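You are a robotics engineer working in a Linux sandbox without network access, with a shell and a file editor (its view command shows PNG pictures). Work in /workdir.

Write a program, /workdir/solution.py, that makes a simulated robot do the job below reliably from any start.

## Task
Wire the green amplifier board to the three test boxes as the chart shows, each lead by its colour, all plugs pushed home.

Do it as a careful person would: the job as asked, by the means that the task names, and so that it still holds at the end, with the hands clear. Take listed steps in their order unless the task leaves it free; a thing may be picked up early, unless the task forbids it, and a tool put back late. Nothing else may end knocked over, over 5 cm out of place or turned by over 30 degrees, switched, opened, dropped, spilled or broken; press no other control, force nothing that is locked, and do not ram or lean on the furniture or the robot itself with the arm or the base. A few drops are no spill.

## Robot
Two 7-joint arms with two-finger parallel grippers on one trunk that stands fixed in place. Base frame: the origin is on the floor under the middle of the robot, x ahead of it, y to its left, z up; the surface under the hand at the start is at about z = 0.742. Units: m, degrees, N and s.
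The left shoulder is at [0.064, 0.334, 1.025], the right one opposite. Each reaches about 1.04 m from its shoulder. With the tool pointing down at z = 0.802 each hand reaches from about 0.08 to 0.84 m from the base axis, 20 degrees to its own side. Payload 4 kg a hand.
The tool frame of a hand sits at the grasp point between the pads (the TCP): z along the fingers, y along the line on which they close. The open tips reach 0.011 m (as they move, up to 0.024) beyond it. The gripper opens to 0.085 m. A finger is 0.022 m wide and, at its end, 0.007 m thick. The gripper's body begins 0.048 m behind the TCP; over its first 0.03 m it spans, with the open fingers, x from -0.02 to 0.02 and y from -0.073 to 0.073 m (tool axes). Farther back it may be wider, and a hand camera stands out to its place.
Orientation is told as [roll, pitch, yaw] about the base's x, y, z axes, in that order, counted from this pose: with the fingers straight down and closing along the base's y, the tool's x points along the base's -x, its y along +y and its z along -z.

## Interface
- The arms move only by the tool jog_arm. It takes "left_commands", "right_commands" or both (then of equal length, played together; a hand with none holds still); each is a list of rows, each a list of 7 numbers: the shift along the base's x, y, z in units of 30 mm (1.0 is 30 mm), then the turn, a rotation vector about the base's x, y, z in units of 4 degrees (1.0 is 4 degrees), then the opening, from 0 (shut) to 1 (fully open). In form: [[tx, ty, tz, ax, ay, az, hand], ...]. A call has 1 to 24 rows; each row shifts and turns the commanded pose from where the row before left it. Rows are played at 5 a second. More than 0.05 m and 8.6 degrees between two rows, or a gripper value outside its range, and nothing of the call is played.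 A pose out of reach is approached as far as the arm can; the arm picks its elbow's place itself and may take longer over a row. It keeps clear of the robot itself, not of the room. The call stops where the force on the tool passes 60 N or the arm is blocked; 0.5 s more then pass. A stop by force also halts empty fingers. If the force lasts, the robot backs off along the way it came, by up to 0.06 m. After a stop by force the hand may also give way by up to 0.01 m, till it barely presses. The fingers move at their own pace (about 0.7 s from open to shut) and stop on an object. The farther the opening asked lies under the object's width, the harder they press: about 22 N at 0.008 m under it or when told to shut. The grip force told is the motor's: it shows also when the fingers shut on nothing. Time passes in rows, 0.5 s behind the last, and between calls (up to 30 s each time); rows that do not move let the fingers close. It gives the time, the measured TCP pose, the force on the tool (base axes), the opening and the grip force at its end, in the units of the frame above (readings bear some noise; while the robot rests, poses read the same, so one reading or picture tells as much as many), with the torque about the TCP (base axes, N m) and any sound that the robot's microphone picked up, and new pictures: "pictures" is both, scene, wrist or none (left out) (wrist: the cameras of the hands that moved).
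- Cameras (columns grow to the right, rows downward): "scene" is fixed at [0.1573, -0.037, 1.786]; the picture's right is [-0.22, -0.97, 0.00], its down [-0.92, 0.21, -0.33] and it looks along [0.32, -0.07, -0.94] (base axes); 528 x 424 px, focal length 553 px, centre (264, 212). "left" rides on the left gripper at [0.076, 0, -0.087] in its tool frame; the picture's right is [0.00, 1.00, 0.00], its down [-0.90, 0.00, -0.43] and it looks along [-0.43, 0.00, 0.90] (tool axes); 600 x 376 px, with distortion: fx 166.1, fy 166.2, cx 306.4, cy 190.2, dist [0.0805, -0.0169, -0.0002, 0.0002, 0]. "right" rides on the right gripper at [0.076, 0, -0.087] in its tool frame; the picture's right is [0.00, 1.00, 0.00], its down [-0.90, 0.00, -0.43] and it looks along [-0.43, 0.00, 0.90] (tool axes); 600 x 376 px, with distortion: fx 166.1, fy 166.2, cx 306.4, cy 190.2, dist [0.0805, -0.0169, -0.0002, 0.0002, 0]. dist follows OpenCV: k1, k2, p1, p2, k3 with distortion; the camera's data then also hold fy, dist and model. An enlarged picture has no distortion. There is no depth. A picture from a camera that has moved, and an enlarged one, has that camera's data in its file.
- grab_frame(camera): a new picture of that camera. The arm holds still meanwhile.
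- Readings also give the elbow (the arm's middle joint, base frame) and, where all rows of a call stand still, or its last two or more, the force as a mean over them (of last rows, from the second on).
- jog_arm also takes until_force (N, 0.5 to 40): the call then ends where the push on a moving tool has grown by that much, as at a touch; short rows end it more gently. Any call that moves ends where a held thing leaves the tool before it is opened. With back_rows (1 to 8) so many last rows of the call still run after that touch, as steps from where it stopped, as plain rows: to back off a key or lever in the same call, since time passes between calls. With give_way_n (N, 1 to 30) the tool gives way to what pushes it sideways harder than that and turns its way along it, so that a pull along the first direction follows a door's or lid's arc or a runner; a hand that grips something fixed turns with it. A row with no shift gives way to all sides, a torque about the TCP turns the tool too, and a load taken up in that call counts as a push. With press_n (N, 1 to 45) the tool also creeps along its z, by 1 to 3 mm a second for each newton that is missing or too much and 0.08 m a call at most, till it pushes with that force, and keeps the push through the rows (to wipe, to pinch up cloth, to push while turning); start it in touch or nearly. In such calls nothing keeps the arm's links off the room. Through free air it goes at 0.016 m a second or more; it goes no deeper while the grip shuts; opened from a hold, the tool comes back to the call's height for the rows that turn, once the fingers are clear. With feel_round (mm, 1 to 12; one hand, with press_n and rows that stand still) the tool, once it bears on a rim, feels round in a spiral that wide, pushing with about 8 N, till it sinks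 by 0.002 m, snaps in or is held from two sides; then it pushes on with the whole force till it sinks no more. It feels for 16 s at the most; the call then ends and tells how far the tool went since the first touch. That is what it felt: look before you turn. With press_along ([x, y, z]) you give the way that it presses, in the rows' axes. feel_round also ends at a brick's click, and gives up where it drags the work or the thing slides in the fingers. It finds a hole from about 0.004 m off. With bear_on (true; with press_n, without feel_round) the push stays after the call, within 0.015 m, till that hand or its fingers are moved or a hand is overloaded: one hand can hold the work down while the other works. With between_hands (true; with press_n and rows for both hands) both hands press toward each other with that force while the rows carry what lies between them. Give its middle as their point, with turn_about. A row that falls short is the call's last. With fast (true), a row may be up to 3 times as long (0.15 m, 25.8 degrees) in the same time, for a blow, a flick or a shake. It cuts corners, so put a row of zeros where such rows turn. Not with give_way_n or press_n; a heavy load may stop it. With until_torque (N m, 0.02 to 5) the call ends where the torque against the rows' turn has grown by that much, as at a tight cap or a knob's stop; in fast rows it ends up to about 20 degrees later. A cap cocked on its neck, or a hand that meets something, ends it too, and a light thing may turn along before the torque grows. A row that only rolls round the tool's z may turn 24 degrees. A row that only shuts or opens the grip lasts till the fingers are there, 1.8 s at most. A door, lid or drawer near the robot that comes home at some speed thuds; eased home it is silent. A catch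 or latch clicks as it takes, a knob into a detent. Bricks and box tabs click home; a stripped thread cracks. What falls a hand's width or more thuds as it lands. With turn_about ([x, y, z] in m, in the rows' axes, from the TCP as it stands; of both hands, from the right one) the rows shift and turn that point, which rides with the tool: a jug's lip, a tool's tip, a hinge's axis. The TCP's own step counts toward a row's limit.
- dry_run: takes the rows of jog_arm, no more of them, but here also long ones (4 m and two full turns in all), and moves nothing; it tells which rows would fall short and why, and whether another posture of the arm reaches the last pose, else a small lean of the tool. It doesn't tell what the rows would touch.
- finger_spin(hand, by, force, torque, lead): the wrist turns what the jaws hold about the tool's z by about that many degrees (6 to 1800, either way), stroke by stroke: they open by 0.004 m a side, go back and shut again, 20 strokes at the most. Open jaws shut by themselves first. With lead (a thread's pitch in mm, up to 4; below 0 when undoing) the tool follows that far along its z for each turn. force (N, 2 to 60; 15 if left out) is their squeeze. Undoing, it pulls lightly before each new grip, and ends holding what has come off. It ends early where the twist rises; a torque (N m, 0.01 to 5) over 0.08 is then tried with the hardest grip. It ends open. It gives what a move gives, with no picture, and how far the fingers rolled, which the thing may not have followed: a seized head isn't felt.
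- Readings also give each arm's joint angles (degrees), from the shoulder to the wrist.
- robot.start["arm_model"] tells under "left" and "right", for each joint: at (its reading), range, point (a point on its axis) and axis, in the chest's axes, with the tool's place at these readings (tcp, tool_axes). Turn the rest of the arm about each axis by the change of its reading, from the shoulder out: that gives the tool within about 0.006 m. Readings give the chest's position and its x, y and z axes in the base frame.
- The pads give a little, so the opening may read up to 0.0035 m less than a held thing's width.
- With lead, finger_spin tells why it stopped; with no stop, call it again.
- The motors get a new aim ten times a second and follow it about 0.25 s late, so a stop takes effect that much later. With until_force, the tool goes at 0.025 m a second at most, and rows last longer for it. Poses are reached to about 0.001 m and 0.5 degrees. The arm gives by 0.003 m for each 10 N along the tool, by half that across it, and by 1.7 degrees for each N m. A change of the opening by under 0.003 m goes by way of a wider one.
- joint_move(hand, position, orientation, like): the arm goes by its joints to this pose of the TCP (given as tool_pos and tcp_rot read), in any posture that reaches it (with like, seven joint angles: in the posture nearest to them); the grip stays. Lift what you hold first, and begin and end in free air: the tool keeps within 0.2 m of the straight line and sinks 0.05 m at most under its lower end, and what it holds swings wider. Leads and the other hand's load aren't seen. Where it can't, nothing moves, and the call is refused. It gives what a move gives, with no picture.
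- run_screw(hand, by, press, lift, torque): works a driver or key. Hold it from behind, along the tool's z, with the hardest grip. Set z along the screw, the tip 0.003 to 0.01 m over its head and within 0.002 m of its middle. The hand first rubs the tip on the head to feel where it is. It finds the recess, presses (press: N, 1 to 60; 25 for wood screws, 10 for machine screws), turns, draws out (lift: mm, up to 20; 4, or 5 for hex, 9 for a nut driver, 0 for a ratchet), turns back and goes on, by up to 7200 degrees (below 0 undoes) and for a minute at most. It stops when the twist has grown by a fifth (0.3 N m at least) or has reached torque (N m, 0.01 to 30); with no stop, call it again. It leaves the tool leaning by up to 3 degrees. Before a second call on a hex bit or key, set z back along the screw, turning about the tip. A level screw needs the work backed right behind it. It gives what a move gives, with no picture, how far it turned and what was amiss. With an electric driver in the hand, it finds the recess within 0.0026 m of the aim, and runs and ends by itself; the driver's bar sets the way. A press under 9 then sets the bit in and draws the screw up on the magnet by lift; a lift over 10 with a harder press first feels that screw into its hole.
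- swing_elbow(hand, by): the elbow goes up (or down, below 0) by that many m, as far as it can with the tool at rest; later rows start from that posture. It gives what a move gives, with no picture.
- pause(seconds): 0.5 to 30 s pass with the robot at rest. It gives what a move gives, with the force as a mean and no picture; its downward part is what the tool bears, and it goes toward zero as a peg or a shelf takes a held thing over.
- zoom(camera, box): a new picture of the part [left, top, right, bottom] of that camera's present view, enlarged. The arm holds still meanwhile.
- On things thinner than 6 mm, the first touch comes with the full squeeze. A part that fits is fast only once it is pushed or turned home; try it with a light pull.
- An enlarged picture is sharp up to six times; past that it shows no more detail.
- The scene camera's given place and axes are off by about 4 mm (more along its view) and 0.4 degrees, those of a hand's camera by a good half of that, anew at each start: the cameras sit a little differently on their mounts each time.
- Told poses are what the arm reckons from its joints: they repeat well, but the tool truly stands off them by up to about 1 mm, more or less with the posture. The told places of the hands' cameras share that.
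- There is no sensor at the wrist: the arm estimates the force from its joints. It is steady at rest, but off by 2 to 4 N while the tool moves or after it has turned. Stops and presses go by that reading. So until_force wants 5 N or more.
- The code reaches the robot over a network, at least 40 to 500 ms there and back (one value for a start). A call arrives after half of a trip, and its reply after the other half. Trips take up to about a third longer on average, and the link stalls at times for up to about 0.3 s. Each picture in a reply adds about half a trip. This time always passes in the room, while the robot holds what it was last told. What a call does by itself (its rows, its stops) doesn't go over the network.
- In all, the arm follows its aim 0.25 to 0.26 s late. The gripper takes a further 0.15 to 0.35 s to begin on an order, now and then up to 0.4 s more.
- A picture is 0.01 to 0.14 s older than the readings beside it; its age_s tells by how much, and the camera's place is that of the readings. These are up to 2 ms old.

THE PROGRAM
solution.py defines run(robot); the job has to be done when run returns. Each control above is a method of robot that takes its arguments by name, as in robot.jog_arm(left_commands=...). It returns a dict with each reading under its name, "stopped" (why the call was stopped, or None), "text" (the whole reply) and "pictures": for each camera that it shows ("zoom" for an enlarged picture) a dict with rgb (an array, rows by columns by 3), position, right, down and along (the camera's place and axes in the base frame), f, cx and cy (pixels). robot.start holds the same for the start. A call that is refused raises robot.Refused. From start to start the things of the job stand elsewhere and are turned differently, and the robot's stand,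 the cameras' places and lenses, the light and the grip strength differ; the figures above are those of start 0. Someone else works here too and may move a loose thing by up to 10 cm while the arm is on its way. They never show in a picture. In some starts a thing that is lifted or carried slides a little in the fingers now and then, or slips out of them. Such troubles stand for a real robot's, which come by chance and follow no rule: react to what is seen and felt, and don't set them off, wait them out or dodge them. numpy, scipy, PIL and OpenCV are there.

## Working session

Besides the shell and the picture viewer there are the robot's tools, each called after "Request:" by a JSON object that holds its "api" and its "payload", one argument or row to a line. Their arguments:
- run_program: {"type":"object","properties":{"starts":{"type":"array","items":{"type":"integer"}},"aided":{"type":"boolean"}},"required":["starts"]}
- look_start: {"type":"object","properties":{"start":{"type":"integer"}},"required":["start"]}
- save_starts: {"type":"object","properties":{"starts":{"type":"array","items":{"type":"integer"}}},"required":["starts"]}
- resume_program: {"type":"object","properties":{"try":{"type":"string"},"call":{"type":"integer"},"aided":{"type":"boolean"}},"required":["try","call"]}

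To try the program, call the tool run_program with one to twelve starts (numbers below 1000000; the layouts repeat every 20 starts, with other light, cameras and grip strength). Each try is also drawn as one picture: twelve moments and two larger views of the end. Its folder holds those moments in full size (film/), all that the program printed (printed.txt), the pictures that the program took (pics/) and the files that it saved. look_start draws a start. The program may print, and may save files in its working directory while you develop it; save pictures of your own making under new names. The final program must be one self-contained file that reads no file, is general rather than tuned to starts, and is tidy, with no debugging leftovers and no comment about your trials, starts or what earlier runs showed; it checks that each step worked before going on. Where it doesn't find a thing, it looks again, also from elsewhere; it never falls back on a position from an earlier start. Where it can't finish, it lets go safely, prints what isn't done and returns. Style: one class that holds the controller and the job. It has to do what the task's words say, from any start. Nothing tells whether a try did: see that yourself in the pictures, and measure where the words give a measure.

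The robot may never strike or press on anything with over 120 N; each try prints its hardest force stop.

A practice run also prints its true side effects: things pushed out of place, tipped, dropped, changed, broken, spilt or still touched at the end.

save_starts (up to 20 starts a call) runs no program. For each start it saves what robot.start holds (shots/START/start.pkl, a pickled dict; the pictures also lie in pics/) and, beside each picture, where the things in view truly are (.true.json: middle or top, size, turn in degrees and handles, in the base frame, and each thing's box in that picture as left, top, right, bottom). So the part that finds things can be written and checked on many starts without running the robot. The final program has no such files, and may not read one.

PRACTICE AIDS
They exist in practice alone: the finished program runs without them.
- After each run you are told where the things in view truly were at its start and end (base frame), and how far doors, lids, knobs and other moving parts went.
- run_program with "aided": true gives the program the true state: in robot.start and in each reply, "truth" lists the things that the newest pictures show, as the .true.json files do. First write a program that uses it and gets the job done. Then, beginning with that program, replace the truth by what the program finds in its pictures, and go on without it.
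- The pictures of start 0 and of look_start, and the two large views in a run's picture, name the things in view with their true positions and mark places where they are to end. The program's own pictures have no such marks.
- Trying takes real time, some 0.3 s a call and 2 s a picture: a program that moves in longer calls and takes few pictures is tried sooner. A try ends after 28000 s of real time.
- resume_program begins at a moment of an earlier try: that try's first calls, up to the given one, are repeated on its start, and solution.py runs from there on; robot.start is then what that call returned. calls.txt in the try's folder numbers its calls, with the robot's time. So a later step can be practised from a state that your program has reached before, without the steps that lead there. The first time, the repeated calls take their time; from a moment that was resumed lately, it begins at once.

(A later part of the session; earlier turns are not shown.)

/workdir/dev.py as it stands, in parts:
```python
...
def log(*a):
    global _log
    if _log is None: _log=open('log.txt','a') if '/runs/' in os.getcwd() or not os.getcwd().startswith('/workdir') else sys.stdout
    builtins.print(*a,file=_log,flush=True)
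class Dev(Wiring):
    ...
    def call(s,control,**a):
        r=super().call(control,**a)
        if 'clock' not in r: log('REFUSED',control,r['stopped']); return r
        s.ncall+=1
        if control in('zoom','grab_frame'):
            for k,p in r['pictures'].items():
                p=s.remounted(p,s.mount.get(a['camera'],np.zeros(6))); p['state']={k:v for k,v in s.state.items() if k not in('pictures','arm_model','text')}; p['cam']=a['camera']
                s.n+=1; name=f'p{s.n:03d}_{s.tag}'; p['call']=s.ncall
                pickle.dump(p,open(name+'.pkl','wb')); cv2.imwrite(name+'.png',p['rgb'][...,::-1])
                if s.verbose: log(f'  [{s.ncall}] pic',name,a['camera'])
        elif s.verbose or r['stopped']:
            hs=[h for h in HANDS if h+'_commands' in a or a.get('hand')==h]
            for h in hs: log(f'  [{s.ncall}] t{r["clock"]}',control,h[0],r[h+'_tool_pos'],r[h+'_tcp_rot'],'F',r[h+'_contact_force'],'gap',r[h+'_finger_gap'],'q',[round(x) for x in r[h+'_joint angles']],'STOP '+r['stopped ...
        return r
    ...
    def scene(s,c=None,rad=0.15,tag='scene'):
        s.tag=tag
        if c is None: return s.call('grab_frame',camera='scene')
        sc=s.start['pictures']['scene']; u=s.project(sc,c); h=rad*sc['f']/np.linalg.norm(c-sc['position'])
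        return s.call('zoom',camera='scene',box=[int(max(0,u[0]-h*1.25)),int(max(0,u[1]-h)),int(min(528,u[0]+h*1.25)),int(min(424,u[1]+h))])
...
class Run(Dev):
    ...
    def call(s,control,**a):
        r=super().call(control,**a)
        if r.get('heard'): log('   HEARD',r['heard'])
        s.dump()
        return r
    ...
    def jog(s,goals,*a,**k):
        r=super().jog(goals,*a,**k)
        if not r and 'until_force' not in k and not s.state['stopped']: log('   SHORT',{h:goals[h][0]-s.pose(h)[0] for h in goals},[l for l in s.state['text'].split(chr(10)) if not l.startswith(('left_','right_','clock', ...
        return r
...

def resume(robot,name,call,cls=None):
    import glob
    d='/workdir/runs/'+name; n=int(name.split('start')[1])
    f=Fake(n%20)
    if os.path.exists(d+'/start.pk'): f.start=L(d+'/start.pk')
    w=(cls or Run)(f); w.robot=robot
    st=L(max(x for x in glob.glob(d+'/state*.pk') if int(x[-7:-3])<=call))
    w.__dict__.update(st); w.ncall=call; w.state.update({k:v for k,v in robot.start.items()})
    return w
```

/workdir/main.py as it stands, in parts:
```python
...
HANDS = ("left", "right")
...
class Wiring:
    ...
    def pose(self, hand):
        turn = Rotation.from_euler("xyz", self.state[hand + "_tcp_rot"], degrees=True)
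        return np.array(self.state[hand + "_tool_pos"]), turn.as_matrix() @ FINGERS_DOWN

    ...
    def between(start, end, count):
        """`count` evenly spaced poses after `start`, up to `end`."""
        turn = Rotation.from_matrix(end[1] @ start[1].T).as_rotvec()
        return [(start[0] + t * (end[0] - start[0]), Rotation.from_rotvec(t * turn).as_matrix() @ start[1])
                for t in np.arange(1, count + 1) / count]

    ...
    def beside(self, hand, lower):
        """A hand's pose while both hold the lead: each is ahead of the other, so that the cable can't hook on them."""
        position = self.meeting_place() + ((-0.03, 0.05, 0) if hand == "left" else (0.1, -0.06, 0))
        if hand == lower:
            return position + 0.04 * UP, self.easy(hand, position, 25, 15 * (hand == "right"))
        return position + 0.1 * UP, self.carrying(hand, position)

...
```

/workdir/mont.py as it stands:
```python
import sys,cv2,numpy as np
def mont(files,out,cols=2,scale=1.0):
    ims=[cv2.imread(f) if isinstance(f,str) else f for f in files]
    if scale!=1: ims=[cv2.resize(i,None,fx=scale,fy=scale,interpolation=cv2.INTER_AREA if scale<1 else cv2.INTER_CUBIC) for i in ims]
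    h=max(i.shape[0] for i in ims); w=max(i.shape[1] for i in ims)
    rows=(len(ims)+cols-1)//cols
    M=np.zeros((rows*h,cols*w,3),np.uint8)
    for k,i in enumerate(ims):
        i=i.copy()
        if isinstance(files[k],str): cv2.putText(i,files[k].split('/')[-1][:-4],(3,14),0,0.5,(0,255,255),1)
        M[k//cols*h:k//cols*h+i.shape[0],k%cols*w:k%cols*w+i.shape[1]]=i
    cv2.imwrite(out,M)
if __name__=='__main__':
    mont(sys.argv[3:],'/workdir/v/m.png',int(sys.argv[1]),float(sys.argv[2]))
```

View /workdir/runs/020_start17/film.png

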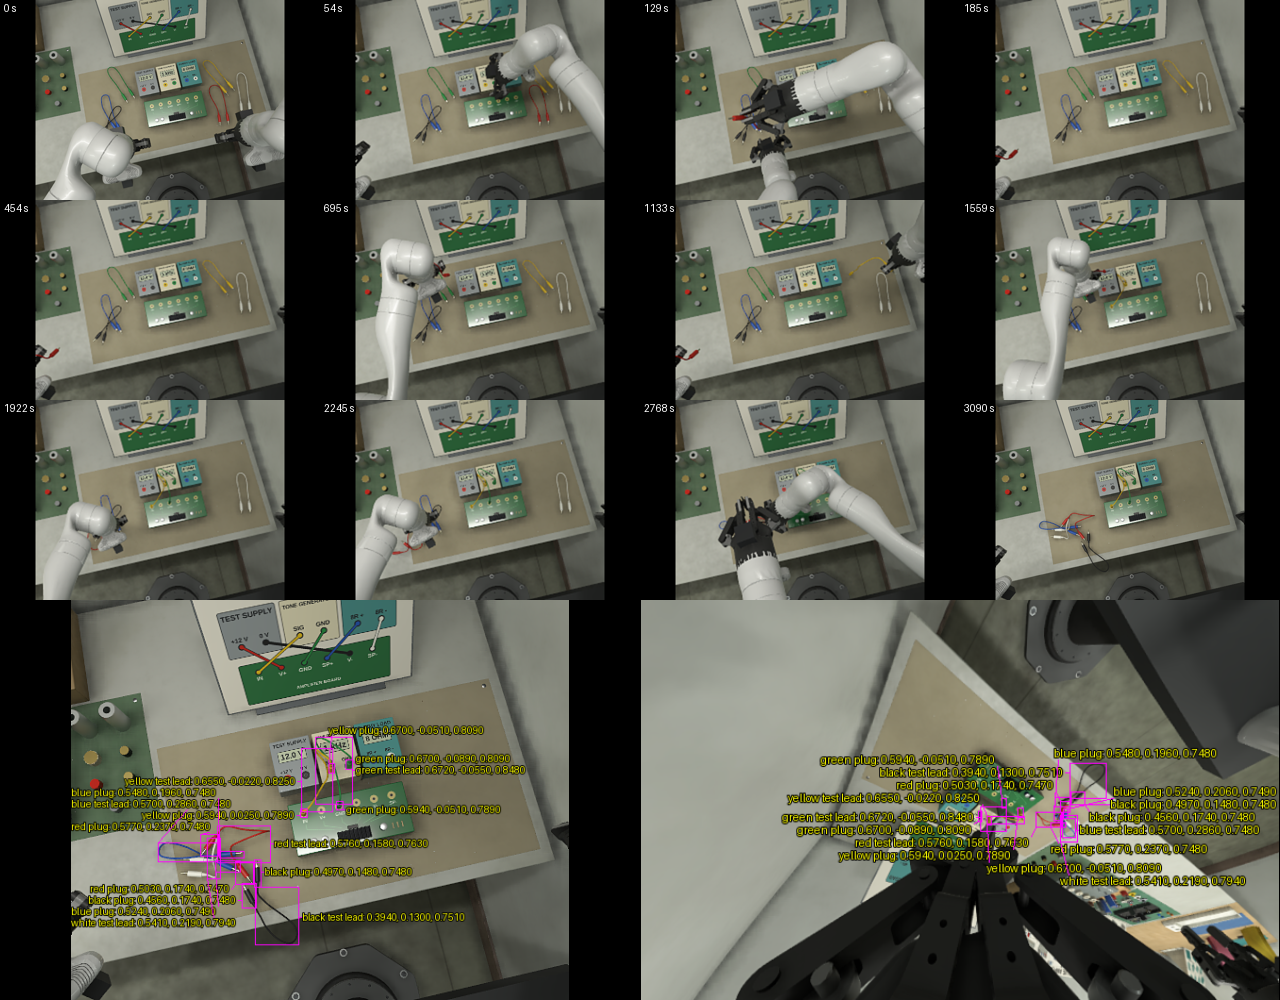

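```bash
cd /workdir && python3 - <<'E'
s=open('dev.py').read()
s=s.replace("if 'clock' not in r: log(","if 'text' not in r: log(")
open('dev.py','w').write(s)
E
sed -i '/^REFUSED zoom None/d' runs/020_start*/log.txt; ls runs/020_start17 | grep -v state | head; ls runs/020_start17/pics | head -5; ls runs/020_start17/pics | wc -l; head -c 600 runs/020_start17/calls.txt; grep -n "" runs/020_start17/log.txt | sed -n 28,75p | cut -c1-250
```

```text
calls.txt
film
film.png
log.txt
pics
printed.txt
solution.py
start.pk
000_left.json
000_left.png
000_right.json
000_right.png
000_scene.json
882
1 2.5 s joint_move
2 17.9 s joint_move
3 19.8 s jog_arm
4 19.9 s zoom
5 21.5 s jog_arm
6 21.6 s zoom
7 25.0 s jog_arm
8 25.1 s zoom
9 28.4 s jog_arm
10 28.5 s zoom
11 33.5 s jog_arm
12 33.6 s zoom
13 37.4 s jog_arm
14 40.5 s jog_arm
15 40.6 s zoom
16 42.5 s jog_arm
17 42.6 s zoom
18 45.8 s jog_arm
19 45.8 s zoom
20 49.2 s jog_arm
21 49.2 s zoom
22 54.2 s jog_arm
23 54.3 s zoom
24 59.1 s jog_arm
25 62.5 s jog_arm
26 62.6 s zoom
27 64.8 s jog_arm
28 64.9 s zoom
29 65.0 s zoom
30 65.1 s zoom
31 65.2 s zoom
32 68.2 s jog_arm
33 70.0 s jog_arm
34 70.0 s zoom
35 70.2 s zoom
36 85.1 s jog_arm
37 85.228:<< spot_lead Plug(0.49,[ 0.4861 -0.2458  0.748 ],[ 0.995 -0.095  0.   ]) cpu 13.6
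29:  [19] t85.1 jog_arm r [0.4864, -0.2459, 0.9081] [-0.4, -0.1, 44.9] F [2.4, 0.7, 0.4] gap 0.0189 q [13, 25, 2, 101, -1, 53, -145] 
30:      truth [([0.483, -0.246, 0.747], 90, 84.0), ([0.48, -0.282, 0.747], 90, 84.0)]
31:  [20] t97.5 joint_move r [0.4978, -0.2835, 0.8938] [0.1, 0.0, 174.5] F [-0.2, 1.0, -1.0] gap 0.0189 q [8, 27, 2, 101, -1, 52, -10] 
32:  [21] t98.7 jog_arm r [0.4968, -0.2839, 0.8227] [0.1, -0.1, 174.5] F [-0.4, -0.4, -1.3] gap 0.0189 q [7, 34, 2, 106, -2, 40, -10] 
33:      truth [([0.483, -0.246, 0.747], 90, 84.0), ([0.48, -0.282, 0.747], 90, 84.0)]
34:NOTE [21] lying Plug(0.60,[ 0.4841 -0.2828  0.748 ],[ 0.996 -0.094  0.   ]) 0.0150
35:  [22] t101.1 jog_arm r [0.499, -0.284, 0.7882] [0.1, -0.1, 174.5] F [0.0, 1.8, 1.1] gap 0.0189 q [7, 38, 2, 107, -2, 35, -10] 
36:  [23] t102.5 jog_arm r [0.4995, -0.2849, 0.7684] [-0.4, 0.0, 175.0] F [-0.9, -2.0, 1.3] gap 0.0189 q [6, 41, 1, 107, -2, 32, -8] 
37:  [24] t103.7 jog_arm r [0.4995, -0.285, 0.7692] [-0.4, 0.1, 175.0] F [-0.3, -1.8, 1.6] gap 0.0118 q [6, 40, 1, 107, -2, 32, -8] 
38:  [25] t105.2 jog_arm r [0.4997, -0.2849, 0.8296] [-0.4, 0.1, 175.1] F [1.1, 1.1, -1.2] gap 0.0118 q [6, 34, 2, 105, -2, 41, -9] 
39:  [26] t108.0 jog_arm r [0.499, -0.2852, 1.0815] [-0.4, 0.0, 175.1] F [0.4, -2.6, -2.3] gap 0.0118 q [7, 18, 2, 79, -1, 84, -10] 
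40:  [27] t110.0 jog_arm r [0.4994, -0.2825, 1.2312] [-5.4, 24.4, 173.7] F [1.3, -0.5, -1.3] gap 0.0118 q [7, 0, 1, 77, 0, 77, -11] 
41:<< pick True cpu 18.7
42:NOTE [27] STEP red pick True {'left': None, 'right': 'across'}
43:>> take_hanging [left red 0] [27]
44:  [28] t114.0 jog_arm r [0.5207, 0.1205, 1.2396] [0.3, -59.8, 92.3] F [3.7, -1.7, 2.2] gap 0.0118 q [18, 28, -6, 63, -56, 72, -100] 
45:  [29] t116.5 jog_arm l [0.4604, 0.38, 1.0997] [0.0, -15.1, 39.5] F [2.4, 1.8, -0.5] gap 0.0052 q [-17, 4, -18, 94, 12, 70, 136] 
46:  [30] t118.6 jog_arm l [0.435, 0.1785, 1.0108] [0.2, -35.0, 7.9] F [-0.7, 1.6, 1.3] gap 0.0052 q [4, 3, -38, 123, 46, 40, 98] 
47:      truth [([0.524, 0.136, 0.918], 6, -174.0), ([0.519, 0.149, 1.246], 150, 4.0)]
48:  [31] t122.2 jog_arm l [0.4511, 0.0615, 1.0104] [0.1, -34.9, 8.0] F [-0.9, 0.1, 0.8] gap 0.0052 q [22, 18, -41, 108, 55, 58, 81] 
49:      truth [([0.524, 0.136, 0.918], 6, -174.0), ([0.519, 0.149, 1.246], 150, 4.0)]
50:NOTE [31] hanging Plug(0.64,[0.5245 0.1373 0.9201],[ 0.075 -0.069  0.995]) [ 0.0045  0.0173 -0.0019]
51:<< find_hanging Plug(0.64,[0.5245 0.1373 0.9201],[ 0.075 -0.069  0.995]) cpu 4.9
52:NOTE [31] take [0 35.0000] 0.2927
53:  [32] t129.2 jog_arm l [0.4699, 0.1256, 0.943] [2.3, -31.7, 8.2] F [-0.7, 0.8, 0.8] gap 0.0507 q [15, 21, -36, 117, 61, 47, 79] 
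54:  [33] t130.9 jog_arm l [0.5192, 0.1357, 0.9389] [3.1, -31.3, 8.4] F [-1.3, 0.0, 0.3] gap 0.0507 q [12, 26, -35, 111, 61, 47, 85] 
55:  [34] t132.5 jog_arm l [0.5191, 0.1357, 0.9389] [3.1, -31.4, 8.4] F [-0.6, 0.2, 0.3] gap 0.0118 q [12, 26, -35, 111, 62, 47, 85] 
56:      truth [([0.538, 0.141, 0.918], 7, -175.0), ([0.519, 0.149, 1.246], 150, 4.0)]
57:NOTE [34] grip left 0.6045 [-0.0097  0.0017  0.028 ] [-0.6041 -0.0389 -0.7959] 37.1987 0.0058 was [ 0.005  -0.      0.0189] [-0.5734 -0.     -0.8193]
58:  [35] t134.6 swing_elbow l [0.519, 0.1357, 0.939] [3.0, -31.4, 8.3] F [-1.6, 0.9, 1.1] gap 0.0118 q [19, 24, -25, 111, 57, 43, 88] 
59:  [36] t136.4 jog_arm l [0.5041, 0.1528, 0.9508] [1.5, -28.1, 10.7] F [-0.5, 0.4, 0.4] gap 0.0118 q [13, 20, -28, 111, 49, 43, 96] 
60:  [36] t136.4 jog_arm r [0.5699, 0.0901, 1.131] [0.2, -59.8, 87.6] F [2.8, -0.9, 3.2] gap 0.0118 q [14, 32, -4, 76, -62, 64, -84] 
61:  [37] t138.3 jog_arm l [0.4909, 0.1685, 0.9623] [-0.2, -25.4, 12.0] F [0.2, 1.2, 0.2] gap 0.0115 q [7, 17, -31, 112, 42, 43, 104] STOP stopped in row 6 (right hand): the held thing left the tool; the commanded pose is now the measured one
62:  [37] t138.3 jog_arm r [0.618, 0.0602, 1.0286] [0.3, -59.7, 83.2] F [0.6, -0.8, 0.7] gap 0.0 q [10, 41, -6, 80, -68, 57, -71] STOP stopped in row 6 (right hand): the held thing left the tool; the commanded pose is now the measured one
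63:<< take_hanging False cpu 6.5
64:NOTE [37] STEP red take False {'left': 'upright', 'right': None}
65:  [38] t141.7 jog_arm r [0.4386, -0.3132, 1.1714] [0.1, -15.0, 36.2] F [-0.3, -0.9, 0.8] gap 0.0 q [10, 0, 16, 86, -10, 83, -138] 
66:>> take_hanging [right red 1] [38]
67:  [39] t145.1 joint_move l [0.4667, 0.1389, 1.1785] [0.0, -14.8, -17.1] F [-0.8, -0.6, 0.3] gap 0.0115 q [-22, 20, -73, 74, 26, 87, 151] 
68:  [40] t146.2 jog_arm r [0.4391, -0.3128, 1.1713] [0.1, -14.9, 36.2] F [-0.3, -1.5, 1.3] gap 0.0059 q [10, 0, 16, 86, -10, 84, -138] 
69:  [41] t149.4 jog_arm r [0.6091, 0.0691, 1.0123] [0.0, -35.1, 107.7] F [-0.4, -2.9, 3.0] gap 0.0059 q [19, 52, -4, 41, -32, 85, -92] 
70:      truth [([0.48, 0.135, 1.15], 12, 155.0), ([0.419, 0.089, 1.189], 27, 63.0)]
71:  [42] t151.2 jog_arm r [0.4956, 0.0301, 1.0097] [-0.1, -35.2, 107.5] F [2.7, 0.4, 0.2] gap 0.0059 q [17, 34, -6, 78, -34, 69, -83] 
72:      truth [([0.48, 0.134, 1.151], 12, 155.0), ([0.419, 0.089, 1.189], 26, 63.0)]
73:NOTE [42] hanging Plug(0.00,[0.52  0.12  0.922],[0. 0. 1.]) [0. 0. 0.]
74:  [43] t153.6 jog_arm r [0.6295, 0.0738, 0.9802] [-0.2, -34.8, 107.4] F [-0.2, -2.3, 1.2] gap 0.0059 q [20, 57, -4, 38, -32, 84, -91] 
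75:      truth [([0.48, 0.135, 1.151], 12, 155.0), ([0.419, 0.089, 1.189], 27, 63.0)]
```

```bash
cd /workdir && python3 - <<'E'
s=open('dev.py').read()
s=s.replace("if 'text' not in r: log(","if str(r.get('stopped')).startswith('refused'): log(")
open('dev.py','w').write(s)
E
grep -nE "\[(54[0-9]|55[0-9])\]" runs/020_start17/log.txt | cut -c1-420; cat runs/020_start17/pics/$(ls runs/020_start17/pics | grep zoom | grep json | head -1)
```

```text
1204:  [540] t2309.4 jog_arm r [0.5172, -0.3889, 0.7698] [0.0, 10.1, 170.8] F [-1.2, 1.0, -0.9] gap 0.0189 q [-7, 39, 0, 114, 1, 17, -3] 
1205:  [541] t2310.6 jog_arm r [0.5171, -0.3888, 0.7698] [0.0, 10.1, 170.3] F [-0.8, 1.2, -1.1] gap 0.0118 q [-7, 39, 0, 114, 0, 17, -3] 
1206:  [542] t2312.3 jog_arm r [0.5166, -0.3886, 0.8297] [0.0, 10.1, 170.3] F [0.7, 0.3, -2.0] gap 0.0118 q [-7, 31, 0, 112, 0, 27, -3] 
1207:  [543] t2315.1 jog_arm r [0.5161, -0.3887, 1.0825] [0.0, 10.1, 170.3] F [0.2, 1.7, -2.1] gap 0.0118 q [-7, 13, 1, 86, 0, 71, -2] 
1208:  [544] t2317.3 jog_arm r [0.5165, -0.2828, 1.2313] [-6.9, 23.8, 170.0] F [1.2, 1.9, -1.4] gap 0.0118 q [1, 3, -4, 74, 0, 78, -14] 
1210:NOTE [544] STEP white pick True {'left': None, 'right': 'across'}
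1211:>> take_hanging [left white 0] [544]
1212:  [545] t2321.3 jog_arm r [0.5199, 0.1218, 1.2433] [0.5, -59.6, 91.8] F [-0.5, 1.9, 2.8] gap 0.0118 q [15, 28, -11, 63, -52, 71, -102] 
1213:  [546] t2322.6 jog_arm l [0.4596, 0.3811, 1.1009] [-0.2, -15.2, 39.4] F [-0.3, 1.2, -2.1] gap 0.0059 q [-18, 4, -20, 94, 12, 70, 137] 
1214:  [547] t2325.4 jog_arm l [0.4349, 0.1785, 1.0109] [0.0, -34.8, 7.9] F [-1.8, 0.1, -0.8] gap 0.0059 q [3, 3, -39, 123, 46, 40, 98] 
1215:  [548] t2327.9 jog_arm l [0.4505, 0.0603, 1.011] [0.2, -34.7, 7.8] F [-1.4, 0.9, -0.4] gap 0.0059 q [22, 18, -40, 108, 54, 57, 82] 
1216:NOTE [548] hanging Plug(0.16,[0.5383 0.1271 0.9208],[ 0.385 -0.921 -0.056]) [ 0.0183  0.0071 -0.0012]
1217:  [549] t2333.0 jog_arm l [0.4325, 0.1977, 0.9806] [-0.2, -35.2, 8.0] F [-1.2, -0.8, -0.1] gap 0.0059 q [5, 4, -34, 129, 54, 34, 90] 
1218:NOTE [549] hanging Plug(0.42,[0.5221 0.1426 0.9235],[-0.021 -0.077  0.997]) [0.0021 0.0226 0.0015]
1220:NOTE [549] take [0 35.0000] 0.2192
1221:  [550] t2337.3 jog_arm l [0.465, 0.1314, 0.94] [2.8, -37.2, 8.5] F [-2.1, 0.1, 0.7] gap 0.0514 q [21, 21, -34, 122, 71, 48, 66] 
1222:  [551] t2338.9 jog_arm l [0.5148, 0.1412, 0.9418] [2.8, -37.1, 8.6] F [-3.0, 0.1, 0.5] gap 0.0514 q [16, 24, -32, 116, 71, 45, 73] 
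1223:  [552] t2340.5 jog_arm l [0.5156, 0.1408, 0.9423] [2.2, -37.0, 9.0] F [-0.9, 0.1, -0.7] gap 0.0118 q [16, 24, -32, 116, 71, 45, 73] 
1224:NOTE [552] grip left 0.4176 [0.0048 0.0015 0.0208] [-0.5771 -0.006  -0.8167] 35.2458 0.0088 was [0.006 0.    0.019] [-0.5739 -0.     -0.8189]
1225:  [553] t2343.3 swing_elbow l [0.5156, 0.1409, 0.9422] [2.3, -37.0, 9.0] F [-1.5, -0.4, -0.6] gap 0.0118 q [23, 22, -22, 117, 68, 41, 75] 
1226:  [554] t2345.9 jog_arm l [0.5022, 0.156, 0.952] [1.5, -31.1, 10.3] F [-1.1, -0.7, -0.5] gap 0.0118 q [16, 19, -26, 114, 54, 41, 90] 
1227:  [554] t2345.9 jog_arm r [0.5695, 0.0908, 1.1325] [0.4, -60.0, 87.4] F [0.1, 0.0, 3.4] gap 0.0118 q [10, 33, -12, 75, -58, 61, -86] 
1228:  [555] t2348.2 jog_arm l [0.4895, 0.1671, 0.9632] [0.5, -24.1, 11.6] F [-2.3, -1.6, 0.7] gap 0.0118 q [7, 18, -31, 110, 40, 45, 106] STOP stopped in row 6 (right hand): the force on the tool passed its limit at 291 N (the readings are from after the stop); the commanded pose is now the measured one
1229:  [555] t2348.2 jog_arm r [0.6875, -0.1483, 0.8159] [32.5, -47.8, 44.2] F [7.5, 12.2, -19.2] gap 0.0 q [-11, 65, -7, 68, -56, 65, -80] STOP stopped in row 6 (right hand): the force on the tool passed its limit at 291 N (the readings are from after the stop); the commanded pose is now the measured one
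1231:NOTE [555] STEP white take False {'left': 'upright', 'right': None}
1232:  [556] t2348.9 jog_arm r [0.7107, -0.1711, 0.8126] [30.9, -49.3, 41.5] F [2.8, 11.4, 21.5] gap 0.0 q [-12, 66, -7, 68, -58, 63, -79] STOP stopped in row 1 (right hand): the arm was blocked; the commanded pose is now the measured one
1233:  [557] t2349.6 jog_arm r [0.7204, -0.1675, 0.8474] [26.0, -51.9, 45.4] F [0.1, 4.4, -5.1] gap 0.0 q [-12, 62, -8, 69, -59, 62, -77] STOP stopped in row 1 (right hand): the arm was blocked; the commanded pose is now the measured one
1234:>> take_hanging [right white 1] [557]
1235:  [558] t2352.9 joint_move l [0.4807, 0.1315, 1.1746] [-0.2, -15.2, -17.0] F [-1.6, -1.5, -0.8] gap 0.0118 q [-16, 19, -63, 72, 23, 85, 154] 
1236:  [559] t2358.5 jog_arm r [0.7353, -0.1732, 0.9074] [16.8, -54.1, 52.6] F [0.0, 1.6, 2.5] gap 0.0011 q [-12, 56, -7, 69, -59, 62, -77] 
{"position": [0.4273, -0.0496, 1.0693], "right": [0.0006, 1.0, -0.0004], "down": [0.7927, -0.0002, 0.6096], "along": [0.6096, -0.0007, -0.7927], "f": 291.6, "cx": 369.2, "cy": 310.8, "age_s": 0.041}
```

```bash
cd /workdir && awk '/take_hanging \[left red 0\]/{f=1} f{print} /\[46\]/{if(f)exit}' runs/020_start2/log.txt | cut -c1-330 | sed 's/; the commanded pose.*//' ; grep -n "134.6\|136.4\|138.3" runs/020_start17/calls.txt; grep -n " 14[0-9]\.[0-9] s\| 15[0-9]\.[0-9] s" runs/020_start2/calls.txt | tr '\n' ';'
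```

```text
>> take_hanging [left red 0] [29]
  [30] t120.9 jog_arm r [0.5191, 0.1253, 1.2482] [-0.1, -60.2, 93.1] F [-4.8, -1.2, -4.4] gap 0.0118 q [5, 31, -33, 61, -39, 66, -108] 
  [31] t122.8 jog_arm l [0.4603, 0.3796, 1.0993] [0.1, -14.4, 39.6] F [0.8, 0.5, 0.9] gap 0.0044 q [-8, 4, -8, 94, 10, 71, 138] 
  [32] t125.2 jog_arm l [0.4343, 0.179, 1.0112] [0.0, -35.1, 8.1] F [-0.4, 1.3, 1.0] gap 0.0044 q [13, 2, -29, 123, 45, 40, 98] 
      truth [([0.522, 0.13, 0.918], 4, -168.0), ([0.518, 0.148, 1.246], 151, 7.0)]
  [33] t129.1 jog_arm l [0.451, 0.0592, 1.0106] [0.0, -35.0, 7.7] F [-0.9, -0.3, -0.2] gap 0.0044 q [27, 17, -33, 108, 53, 55, 83] 
      truth [([0.522, 0.131, 0.918], 4, -168.0), ([0.518, 0.148, 1.246], 151, 7.0)]
NOTE [33] hanging Plug(0.69,[0.5196 0.1307 0.9232],[-0.033 -0.057  0.998]) [-0.0004  0.0107  0.0012]
<< find_hanging Plug(0.69,[0.5196 0.1307 0.9232],[-0.033 -0.057  0.998]) cpu 4.7
NOTE [33] take [0 35.0000] 0.1488
  [34] t135.1 jog_arm l [0.4628, 0.1216, 0.94] [2.1, -37.5, 7.6] F [-0.5, -0.9, 1.0] gap 0.0507 q [27, 20, -27, 122, 70, 45, 66] 
  [35] t136.9 jog_arm l [0.5124, 0.1289, 0.9412] [1.6, -37.4, 8.0] F [-2.1, -0.5, 1.4] gap 0.0507 q [22, 22, -25, 117, 70, 42, 73] 
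  [36] t139.0 jog_arm l [0.5122, 0.1288, 0.9415] [1.6, -37.4, 8.0] F [-1.8, 0.3, 1.0] gap 0.0118 q [22, 22, -25, 117, 70, 42, 73] 
      truth [([0.522, 0.131, 0.918], 3, -168.0), ([0.518, 0.148, 1.246], 151, 7.0)]
NOTE [36] grip left 0.6764 [0.0034 0.0009 0.0228] [-0.5829 -0.004  -0.8126] 35.6532 0.0096 was [0.0051 0.     0.0191] [-0.5741 -0.     -0.8188]
  [37] t142.1 swing_elbow r [0.5192, 0.1254, 1.2482] [-0.1, -60.1, 93.1] F [-3.5, -0.4, -3.0] gap 0.0118 q [10, 29, -22, 61, -47, 69, -105] 
  [38] t144.1 jog_arm l [0.5008, 0.1491, 0.9528] [0.8, -31.0, 10.1] F [-1.1, -0.4, -0.6] gap 0.0118 q [14, 20, -29, 114, 55, 42, 89] 
  [38] t144.1 jog_arm r [0.5694, 0.0925, 1.1349] [-0.2, -59.9, 88.4] F [-4.7, 0.1, -3.5] gap 0.0118 q [5, 34, -22, 74, -51, 58, -90] 
  [39] t145.3 swing_elbow l [0.5007, 0.1491, 0.9519] [0.9, -30.9, 10.0] F [-0.9, -0.9, 0.3] gap 0.0118 q [14, 20, -29, 114, 55, 42, 89] 
  [40] t147.5 jog_arm l [0.4916, 0.1639, 0.9528] [3.7, -20.9, 9.8] F [18.2, -14.6, -15.2] gap 0.0118 q [6, 22, -34, 107, 40, 50, 107] 
  [40] t147.5 jog_arm r [0.6019, 0.0796, 1.0337] [1.7, -62.2, 84.2] F [-23.2, 12.0, 11.2] gap 0.0118 q [1, 44, -25, 80, -58, 50, -74] 
   SHORT {'left': array([-0.0016,  0.0061,  0.0092]), 'right': array([ 0.0181, -0.0196, -0.0117])} ["left joints allow a turn about the tool's z of: [90.0, -360.0]", "right joints allow a turn about the tool's z of: [100.0, -330.0]"]
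<< take_hanging False cpu 6.7
NOTE [40] STEP red take False {'left': 'upright', 'right': 'across'}
>> let_hang [right] [40]
  [41] t149.8 swing_elbow l [0.4914, 0.1626, 0.9525] [3.7, -21.1, 9.7] F [19.0, -13.3, -14.8] gap 0.0118 q [33, 18, 1, 108, 24, 43, 121] 
  [42] t153.7 jog_arm l [0.4862, 0.1477, 1.0066] [4.6, -16.3, 8.2] F [3.1, -3.1, -4.4] gap 0.0118 q [31, 17, -2, 97, 17, 58, 130] STOP stopped in row 4 (left hand): the force on the tool changed by as much as was asked
  [42] t153.7 jog_arm r [0.5899, 0.0782, 1.0698] [4.2, -63.2, 83.9] F [-2.9, 1.5, 5.6] gap 0.0118 q [0, 41, -25, 79, -57, 54, -78] STOP stopped in row 4 (left hand): the force on the tool changed by as much as was asked
  [43] t155.9 jog_arm l [0.487, 0.1609, 0.9985] [4.9, -8.3, 8.9] F [1.2, -2.2, -3.0] gap 0.0118 q [26, 20, -2, 91, 11, 65, 138] STOP stopped in row 6 (right hand): the arm was blocked
  [43] t155.9 jog_arm r [0.5913, 0.122, 1.0362] [7.6, -40.3, 78.9] F [-1.2, 4.4, 3.5] gap 0.0118 q [23, 42, -3, 60, -39, 64, -110] STOP stopped in row 6 (right hand): the arm was blocked
  [44] t158.2 jog_arm r [0.5928, 0.1195, 1.0339] [7.6, -40.0, 78.8] F [-0.3, 0.4, 0.0] gap 0.0496 q [23, 42, -3, 60, -39, 64, -110] 
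  [45] t159.7 jog_arm r [0.5944, 0.0468, 1.0501] [7.3, -39.8, 78.9] F [2.5, 0.9, 1.7] gap 0.0496 q [16, 38, -3, 66, -39, 67, -105] 
<< let_hang True cpu 0.0
NOTE [45] STEP red let go True {'left': 'upright', 'right': None}
>> take_hanging [right red 1] [45]
  [46] t163.5 joint_move l [0.4792, 0.1321, 1.1769] [-0.2, -15.0, -16.9] F [0.0, -1.6, -0.4] gap 0.0118 q [-16, 19, -64, 72, 24, 86, 153] 
57:57 134.6 s swing_elbow
58:58 136.4 s jog_arm
59:59 138.3 s jog_arm
138:138 359.7 s zoom
61:61 142.1 s swing_elbow;62:62 144.1 s jog_arm;63:63 145.3 s swing_elbow;64:64 147.5 s jog_arm;65:65 149.8 s swing_elbow;66:66 153.7 s jog_arm;67:67 155.9 s jog_arm;68:68 158.2 s jog_arm;69:69 159.7 s jog_arm;
```

```bash
cd /workdir && python3 - <<'E'
s=open('dev.py').read()
s=s.replace("def resume(robot,name,call,cls=None):","def resume(robot,name,call,cls=None):  # call: number of the state file")
open('dev.py','w').write(s)
E
cat > solution.py <<'E'
import sys; sys.path.insert(0,'/workdir')
from dev import *
def run(robot):
    w=resume(robot,'020_start2',38); w.colour='red'
    goals={h:w.beside(h,'left') for h in HANDS}
    c=np.array([0.55,0.11,1.0])
    def pics(tag):
        w.scene(c,0.16,tag)
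        w.tag=tag+'L'; w.call('grab_frame',camera='left')
        w.tag=tag+'R'; w.call('grab_frame',camera='right')
    pics('s0')
    ps={h:w.between(w.pose(h),goals[h],3) for h in HANDS}
    for i in range(3):
        w.jog({h:ps[h][i] for h in HANDS},0.02,until_force=15)
        pics(f's{i+1}')
E
```

```text
(no output)
```

Request:
{"api": "resume_program", "payload": {
  "try": "020_start2",
  "call": 62,
  "aided": true
}}

```text
start 2: the program ran to its end; ended at 158 s after 15 calls; force stops 0; side effects: rig red lead a is still touched; rig red lead b is still touched; rig red lead is still touched; picture: runs/021_start2/film.png
truly, at the start (base frame, m): red test lead middle [0.539, -0.259, 0.744]; red plug middle [0.445, -0.238, 0.747], turned 88.0 degrees; red plug middle [0.444, -0.274, 0.747], turned 88.0 degrees; black test lead middle [0.525, 0.322, 0.744]; black plug middle [0.435, 0.288, 0.747], turned 121.0 degrees; black plug middle [0.453, 0.258, 0.747], turned 121.0 degrees; yellow test lead middle [0.391, -0.265, 0.744]; yellow plug middle [0.307, -0.232, 0.747], turned 112.0 degrees; yellow plug middle [0.32, -0.265, 0.747], turned 112.0 degrees; green test lead middle [0.579, 0.144, 0.744]; green plug middle [0.482, 0.144, 0.747], turned 100.0 degrees; green plug middle [0.489, 0.109, 0.747], turned 100.0 degrees; blue test lead middle [0.448, 0.15, 0.744]; blue plug middle [0.367, 0.154, 0.747], turned 74.0 degrees; blue plug middle [0.356, 0.119, 0.747], turned 74.0 degrees; white test lead middle [0.56, -0.442, 0.744]
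truly, at the end (base frame, m): red test lead middle [0.52, 0.146, 1.037]; red plug middle [0.497, 0.164, 0.928], turned -164.0 degrees; red plug middle [0.599, 0.103, 1.048], turned 0.0 degrees; black test lead middle [0.525, 0.322, 0.744]; black plug middle [0.435, 0.288, 0.747], turned 121.0 degrees; black plug middle [0.453, 0.258, 0.747], turned 121.0 degrees; yellow test lead middle [0.391, -0.265, 0.744]; yellow plug middle [0.307, -0.232, 0.747], turned 112.0 degrees; yellow plug middle [0.32, -0.265, 0.748], turned 112.0 degrees; green test lead middle [0.579, 0.144, 0.744]; green plug middle [0.482, 0.144, 0.747], turned 100.0 degrees; green plug middle [0.489, 0.109, 0.747], turned 100.0 degrees; blue test lead middle [0.448, 0.15, 0.744]; blue plug middle [0.367, 0.154, 0.747], turned 74.0 degrees; blue plug middle [0.356, 0.119, 0.747], turned 74.0 degrees; white test lead middle [0.56, -0.442, 0.744]
```

```bash
cd /workdir && cut -c1-200 runs/021_start2/log.txt | grep -v pic; python3 mont.py 3 0.85 runs/021_start2/p*_s*.png
```

```text
  [42] t149.0 jog_arm l [0.4974, 0.1561, 0.9553] [0.6, -29.1, 10.6] F [3.3, -0.3, -0.1] gap 0.0118 q [11, 19, -30, 114, 51, 42, 94] 
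  [42] t149.0 jog_arm r [0.5868, 0.0812, 1.0973] [0.1, -59.8, 86.7] F [-0.4, 1.6, 0.0] gap 0.0118 q [3, 37, -22, 77, -53, 55, -85] 
  [46] t152.9 jog_arm l [0.4942, 0.1604, 0.9557] [1.5, -25.2, 10.7] F [8.0, -6.7, -5.4] gap 0.0118 q [8, 20, -32, 111, 45, 45, 101] 
  [46] t152.9 jog_arm r [0.5964, 0.0776, 1.063] [1.0, -60.7, 84.7] F [-9.0, 5.9, 4.4] gap 0.0118 q [2, 40, -23, 79, -56, 51, -80] 
  [50] t156.6 jog_arm l [0.493, 0.1623, 0.9528] [3.2, -22.7, 9.9] F [4.0, -2.8, -3.6] gap 0.0118 q [7, 21, -33, 108, 42, 48, 104] STOP stopped in row 2 (right hand): the force on the tool changed by a
  [50] t156.6 jog_arm r [0.597, 0.0805, 1.0491] [1.0, -61.6, 85.3] F [-3.9, 5.4, 0.6] gap 0.0118 q [1, 42, -24, 80, -57, 51, -77] STOP stopped in row 2 (right hand): the force on the tool changed by a
```

View /workdir/v/m.png

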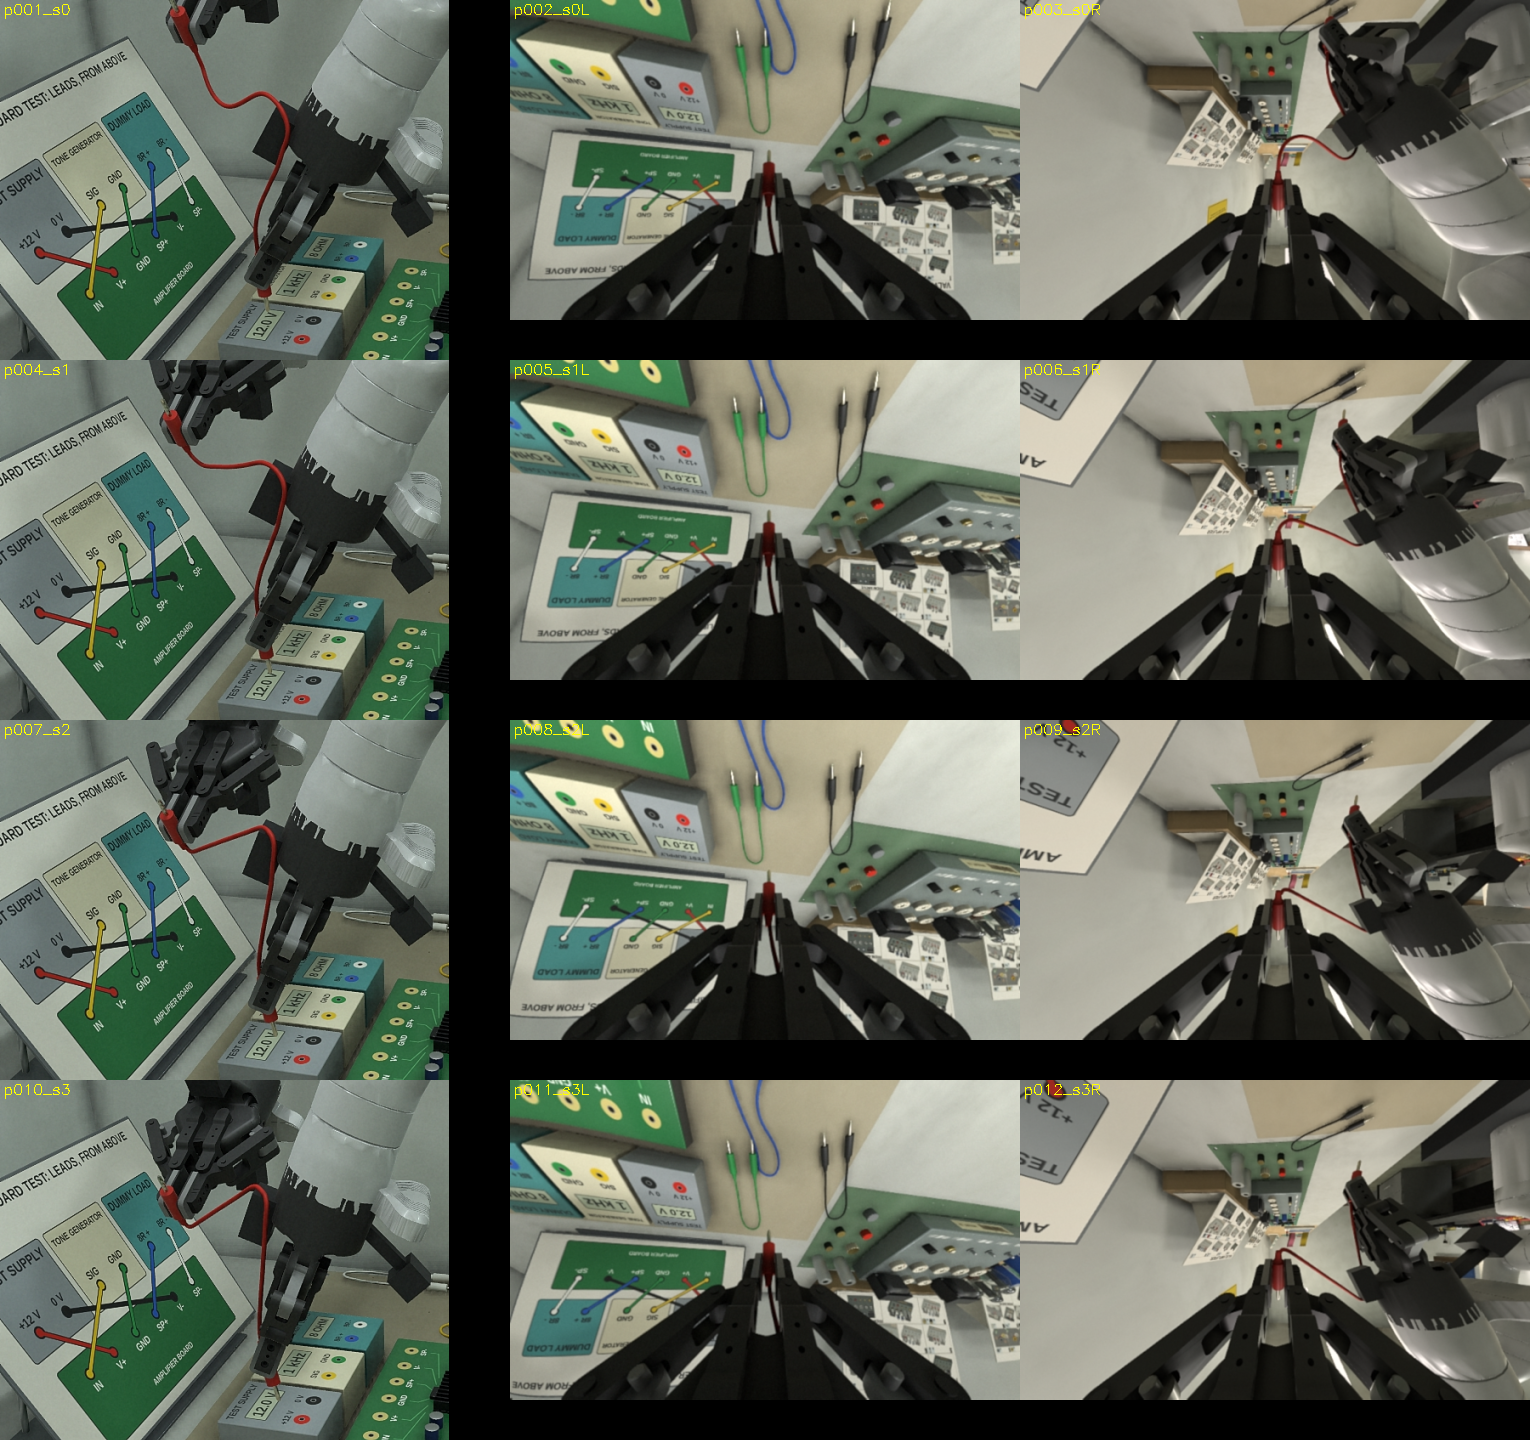

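```bash
cd /workdir && f(){ awk -v a="$2" -v b="$3" 'match($0,/\[[0-9]+\]/){n=substr($0,RSTART+1,RLENGTH-2)+0} n>=a&&n<=b{print}' runs/$1/log.txt | sed 's/; the commanded pose.*//; s/ q \[[^]]*\]//; s/stopped in row//' | cut -c1-${4:-200}; }; declare -f f > f.sh; f 020_start5 198 211; echo; f 020_start2 185 191
```

```text
  [198] t552.4 jog_arm l [0.46, 0.3802, 1.1014] [-0.2, -15.1, 39.5] F [3.0, -0.3, -0.4] gap 0.024 
<< plug_in True cpu 1.8
NOTE [198] STEP green board True {'left': None, 'right': 'upright'}
>> plug_in [right green [box 3] 0] [198]
  [199] t554.3 jog_arm r [0.6377, -0.0639, 0.9333] [0.4, -40.7, 56.1] F [-1.9, -1.4, -1.2] gap 0.012 
      truth [([0.643, -0.056, 0.911], 1, 55.0), ([0.549, -0.051, 0.789], 0, 54.0)]
NOTE [199] ring [-0.2628 -0.0988  0.    ] 0.8946
  [200] t555.9 jog_arm r [0.6142, -0.0967, 0.9082] [0.4, -40.5, 56.7] F [-2.6, -1.3, -1.0] gap 0.012 
  [201] t557.5 jog_arm r [0.6146, -0.0966, 0.8576] [-0.2, -40.3, 56.7] F [-2.4, -1.9, -0.9] gap 0.012 
      truth [([0.62, -0.089, 0.836], 1, 55.0), ([0.549, -0.051, 0.789], 0, 54.0)]
NOTE [201] ring [-0.2975 -0.0514 -0.    ] 0.7680
NOTE [201] grip right 0.5752 [0.0026 0.0007 0.0243] [-0.6726 -0.0007 -0.74  ] 42.2693 0.0096 was [0.0042 0.0004 0.0212] [-0.6501  0.0025 -0.7599]
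  [202] t559.8 jog_arm r [0.6131, -0.1005, 0.8537] [0.0, -42.2, 56.6] F [-2.8, -0.5, -1.4] gap 0.012 
  [203] t561.7 jog_arm r [0.613, -0.0988, 0.8441] [0.0, -42.6, 56.6] F [2.0, 2.0, 2.1] gap 0.012 
NOTE [203] depth 0.0045
  [204] t564.4 jog_arm r [0.6133, -0.0984, 0.8327] [-0.5, -43.2, 57.1] F [-1.2, -0.2, 20.4] gap 0.012 
NOTE [204] pressed 21 0.0157 False
  [205] t567.1 jog_arm r [0.6136, -0.0984, 0.8314] [-0.2, -43.7, 57.1] F [-3.4, -1.7, 27.8] gap 0.012 
   HEARD snap
NOTE [205] pressed 27 0.0169 True
  [206] t567.9 jog_arm r [0.6139, -0.098, 0.8318] [-0.1, -42.9, 57.1] F [0.2, 2.1, 6.6] gap 0.012 
  [207] t568.8 jog_arm r [0.614, -0.098, 0.832] [0.0, -42.8, 57.0] F [1.5, 2.2, 4.0] gap 0.012 
      truth [([0.62, -0.09, 0.811], 2, 56.0), ([0.549, -0.051, 0.789], 0, 54.0)]
NOTE [207] stands 0.4652 [ 0.0001 -0.0001  0.002 ]
  [208] t571.8 jog_arm r [0.6139, -0.098, 0.8321] [0.0, -42.8, 57.0] F [-0.5, -0.3, 0.6] gap 0.0243 
  [209] t573.2 jog_arm r [0.5936, -0.1289, 0.8668] [0.2, -42.4, 56.8] F [0.7, 0.2, 0.5] gap 0.0243 
  [210] t574.3 jog_arm r [0.5933, -0.128, 0.9314] [0.2, -42.3, 56.8] F [0.5, -1.0, -0.6] gap 0.0243 
  [211] t577.0 jog_arm r [0.4405, -0.3153, 1.1706] [0.1, -15.3, 35.7] F [1.5, -0.5, 0.0] gap 0.0243 
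<< plug_in True cpu 2.1
NOTE [211] STEP green box True {'left': None, 'right': None}
>> pick [blue] [211]
<< spot_lead Plug(0.61,[0.6135 0.194  0.748 ],[0.97  0.242 0.   ]) cpu 5.3

  [185] t619.8 jog_arm l [0.4599, 0.3806, 1.0996] [-0.3, -14.5, 39.3] F [1.0, -0.1, -1.7] gap 0.0237 
<< plug_in True cpu 2.1
NOTE [185] STEP yellow board True {'left': None, 'right': 'upright'}
>> plug_in [right yellow [box 2] 0] [185]
  [186] t622.0 jog_arm r [0.533, -0.0231, 0.931] [-0.3, -46.2, 64.8] F [0.9, 1.4, -1.8] gap 0.0115 
      truth [([0.536, -0.016, 0.911], 2, 92.0), ([0.45, 0.025, 0.789], 0, 92.0)]
NOTE [186] ring [-0.1749  0.0274  0.    ] 0.8916
  [187] t624.2 swing_elbow r [0.5329, -0.023, 0.9308] [-0.2, -46.2, 64.8] F [1.5, 1.1, -0.4] gap 0.0115 
  [188] t625.6 jog_arm r [0.5165, -0.0597, 0.9058] [0.2, -46.5, 64.6] F [2.8, 0.7, -0.6] gap 0.0115 
  [189] t627.4 jog_arm r [0.5155, -0.0606, 0.8562] [-0.4, -46.1, 65.1] F [0.6, -0.2, 0.4] gap 0.0115 
      truth [([0.519, -0.053, 0.837], 1, 92.0), ([0.45, 0.025, 0.789], 0, 92.0)]
NOTE [189] ring [-0.3745  0.3046  0.    ] 0.9117
NOTE [189] grip right 0.4952 [0.0043 0.0001 0.0205] [-0.7716 -0.0004 -0.6361] 50.5006 0.0076 was [0.0053 0.     0.0192] [-0.7229 -0.0017 -0.6909]
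  [190] t630.4 jog_arm r [0.5161, -0.0598, 0.8676] [-0.4, -46.1, 65.5] F [0.0, 2.1, -1.0] gap 0.0115 
<< plug_in False cpu 1.1
NOTE [190] STEP yellow box False {'left': None, 'right': 'askew'}
  [191] t632.0 jog_arm r [0.516, -0.0599, 0.8672] [-0.3, -46.1, 65.4] F [0.4, 1.4, -1.1] gap 0.0296 
>> unplug [left yellow [board 0]] [191]
```

```bash
cd /workdir && for s in 2 5 7 17; do echo "== $s"; grep -E "NOTE.*(stands|STEP.*(box|board) )" runs/020_start$s/log.txt | awk '/stands/{printf "%s dz=%s ", $4, $(NF)} /STEP/{print $4,$5,$6}' | tr '\n' ';'; echo; done; grep -E "STEP.*False|SHORT" runs/020_start7/log.txt | cut -c1-150
```

```text
== 2
0.4829 dz=-0.0002] red board True;0.1601 dz=0.0001] red box True;0.4027 dz=-0.0018] yellow board True;yellow box False;0.4102 dz=-0.0015] yellow board True;0.4036 dz=-0.0009] yellow box True;0.4619 dz=-0.0005] green board True;0.4000 dz=-0.0014] green box True;0.4533 dz=0.0001] blue board True;0.4237 dz=-0.0011] blue box True;0.3255 dz=-0.0005] white board True;0.2824 dz=-0.0013] white box True;0.4778 dz=-0.0004] black board True;0.1899 dz=0.0143] black box True;
== 5
0.5063 dz=0.0003] red board True;0.4381 dz=-0.0002] red box True;0.4071 dz=-0.0019] yellow board True;0.4062 dz=-0.0014] yellow box True;0.4403 dz=] green board True;0.4652 dz=] green box True;0.4511 dz=-0.0003] blue board True;0.4299 dz=-0.0014] blue box True;0.2997 dz=-0.0018] white board True;0.3251 dz=0.0024] white box True;black board False;black board False;0.4076 dz=] black board True;0.2465 dz=0.0013] black box True;
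== 7
0.4927 dz=-0.0007] red board True;0.4208 dz=-0.0018] red box True;0.4797 dz=-0.0005] yellow board True;0.4307 dz=-0.0013] yellow box True;0.4290 dz=-0.0003] green board True;0.4263 dz=] green box True;0.4612 dz=-0.0004] blue board True;0.4236 dz=-0.0015] blue box True;0.3490 dz=0.0002] white board True;0.2931 dz=-0.0023] white box True;0.4890 dz=-0.0002] black board True;black box False;0.3920 dz=-0.0015] black box True;
== 17
0.2772 dz=0.0052] yellow board False;yellow board False;0.4560 dz=0.0001] yellow board True;0.4191 dz=-0.0015] yellow box True;0.4526 dz=] green board True;0.3947 dz=-0.0014] green box True;
NOTE [394] STEP black box False {'left': None, 'right': 'upright'}
```

```bash
cd /workdir && cat > pz.py <<'E'
import sys,glob,subprocess
run,a,b=sys.argv[1],float(sys.argv[2]),float(sys.argv[3]); cols=sys.argv[4] if len(sys.argv)>4 else '3'; sc=sys.argv[5] if len(sys.argv)>5 else '0.7'
z=[l.split() for l in open(f'runs/{run}/calls.txt')]
z=[l for l in z if l[3] in('zoom','grab_frame')]
fs=sorted(glob.glob(f'runs/{run}/pics/*zoom*.png'),key=lambda f:int(f.split('/')[-1].split('_')[0]))
assert len(fs)==len(z),(len(fs),len(z))
sel=[f for f,l in zip(fs,z) if a<=float(l[1])<=b]
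print([(f.split('/')[-1],l[1]) for f,l in zip(fs,z) if f in sel])
subprocess.run(['python3','mont.py',cols,sc]+sel)
E
python3 pz.py 020_start5 553 570 3 0.75
```

```text
[('302_zoom.png', '554.5'), ('305_zoom.png', '557.8'), ('313_zoom.png', '569.0')]
```

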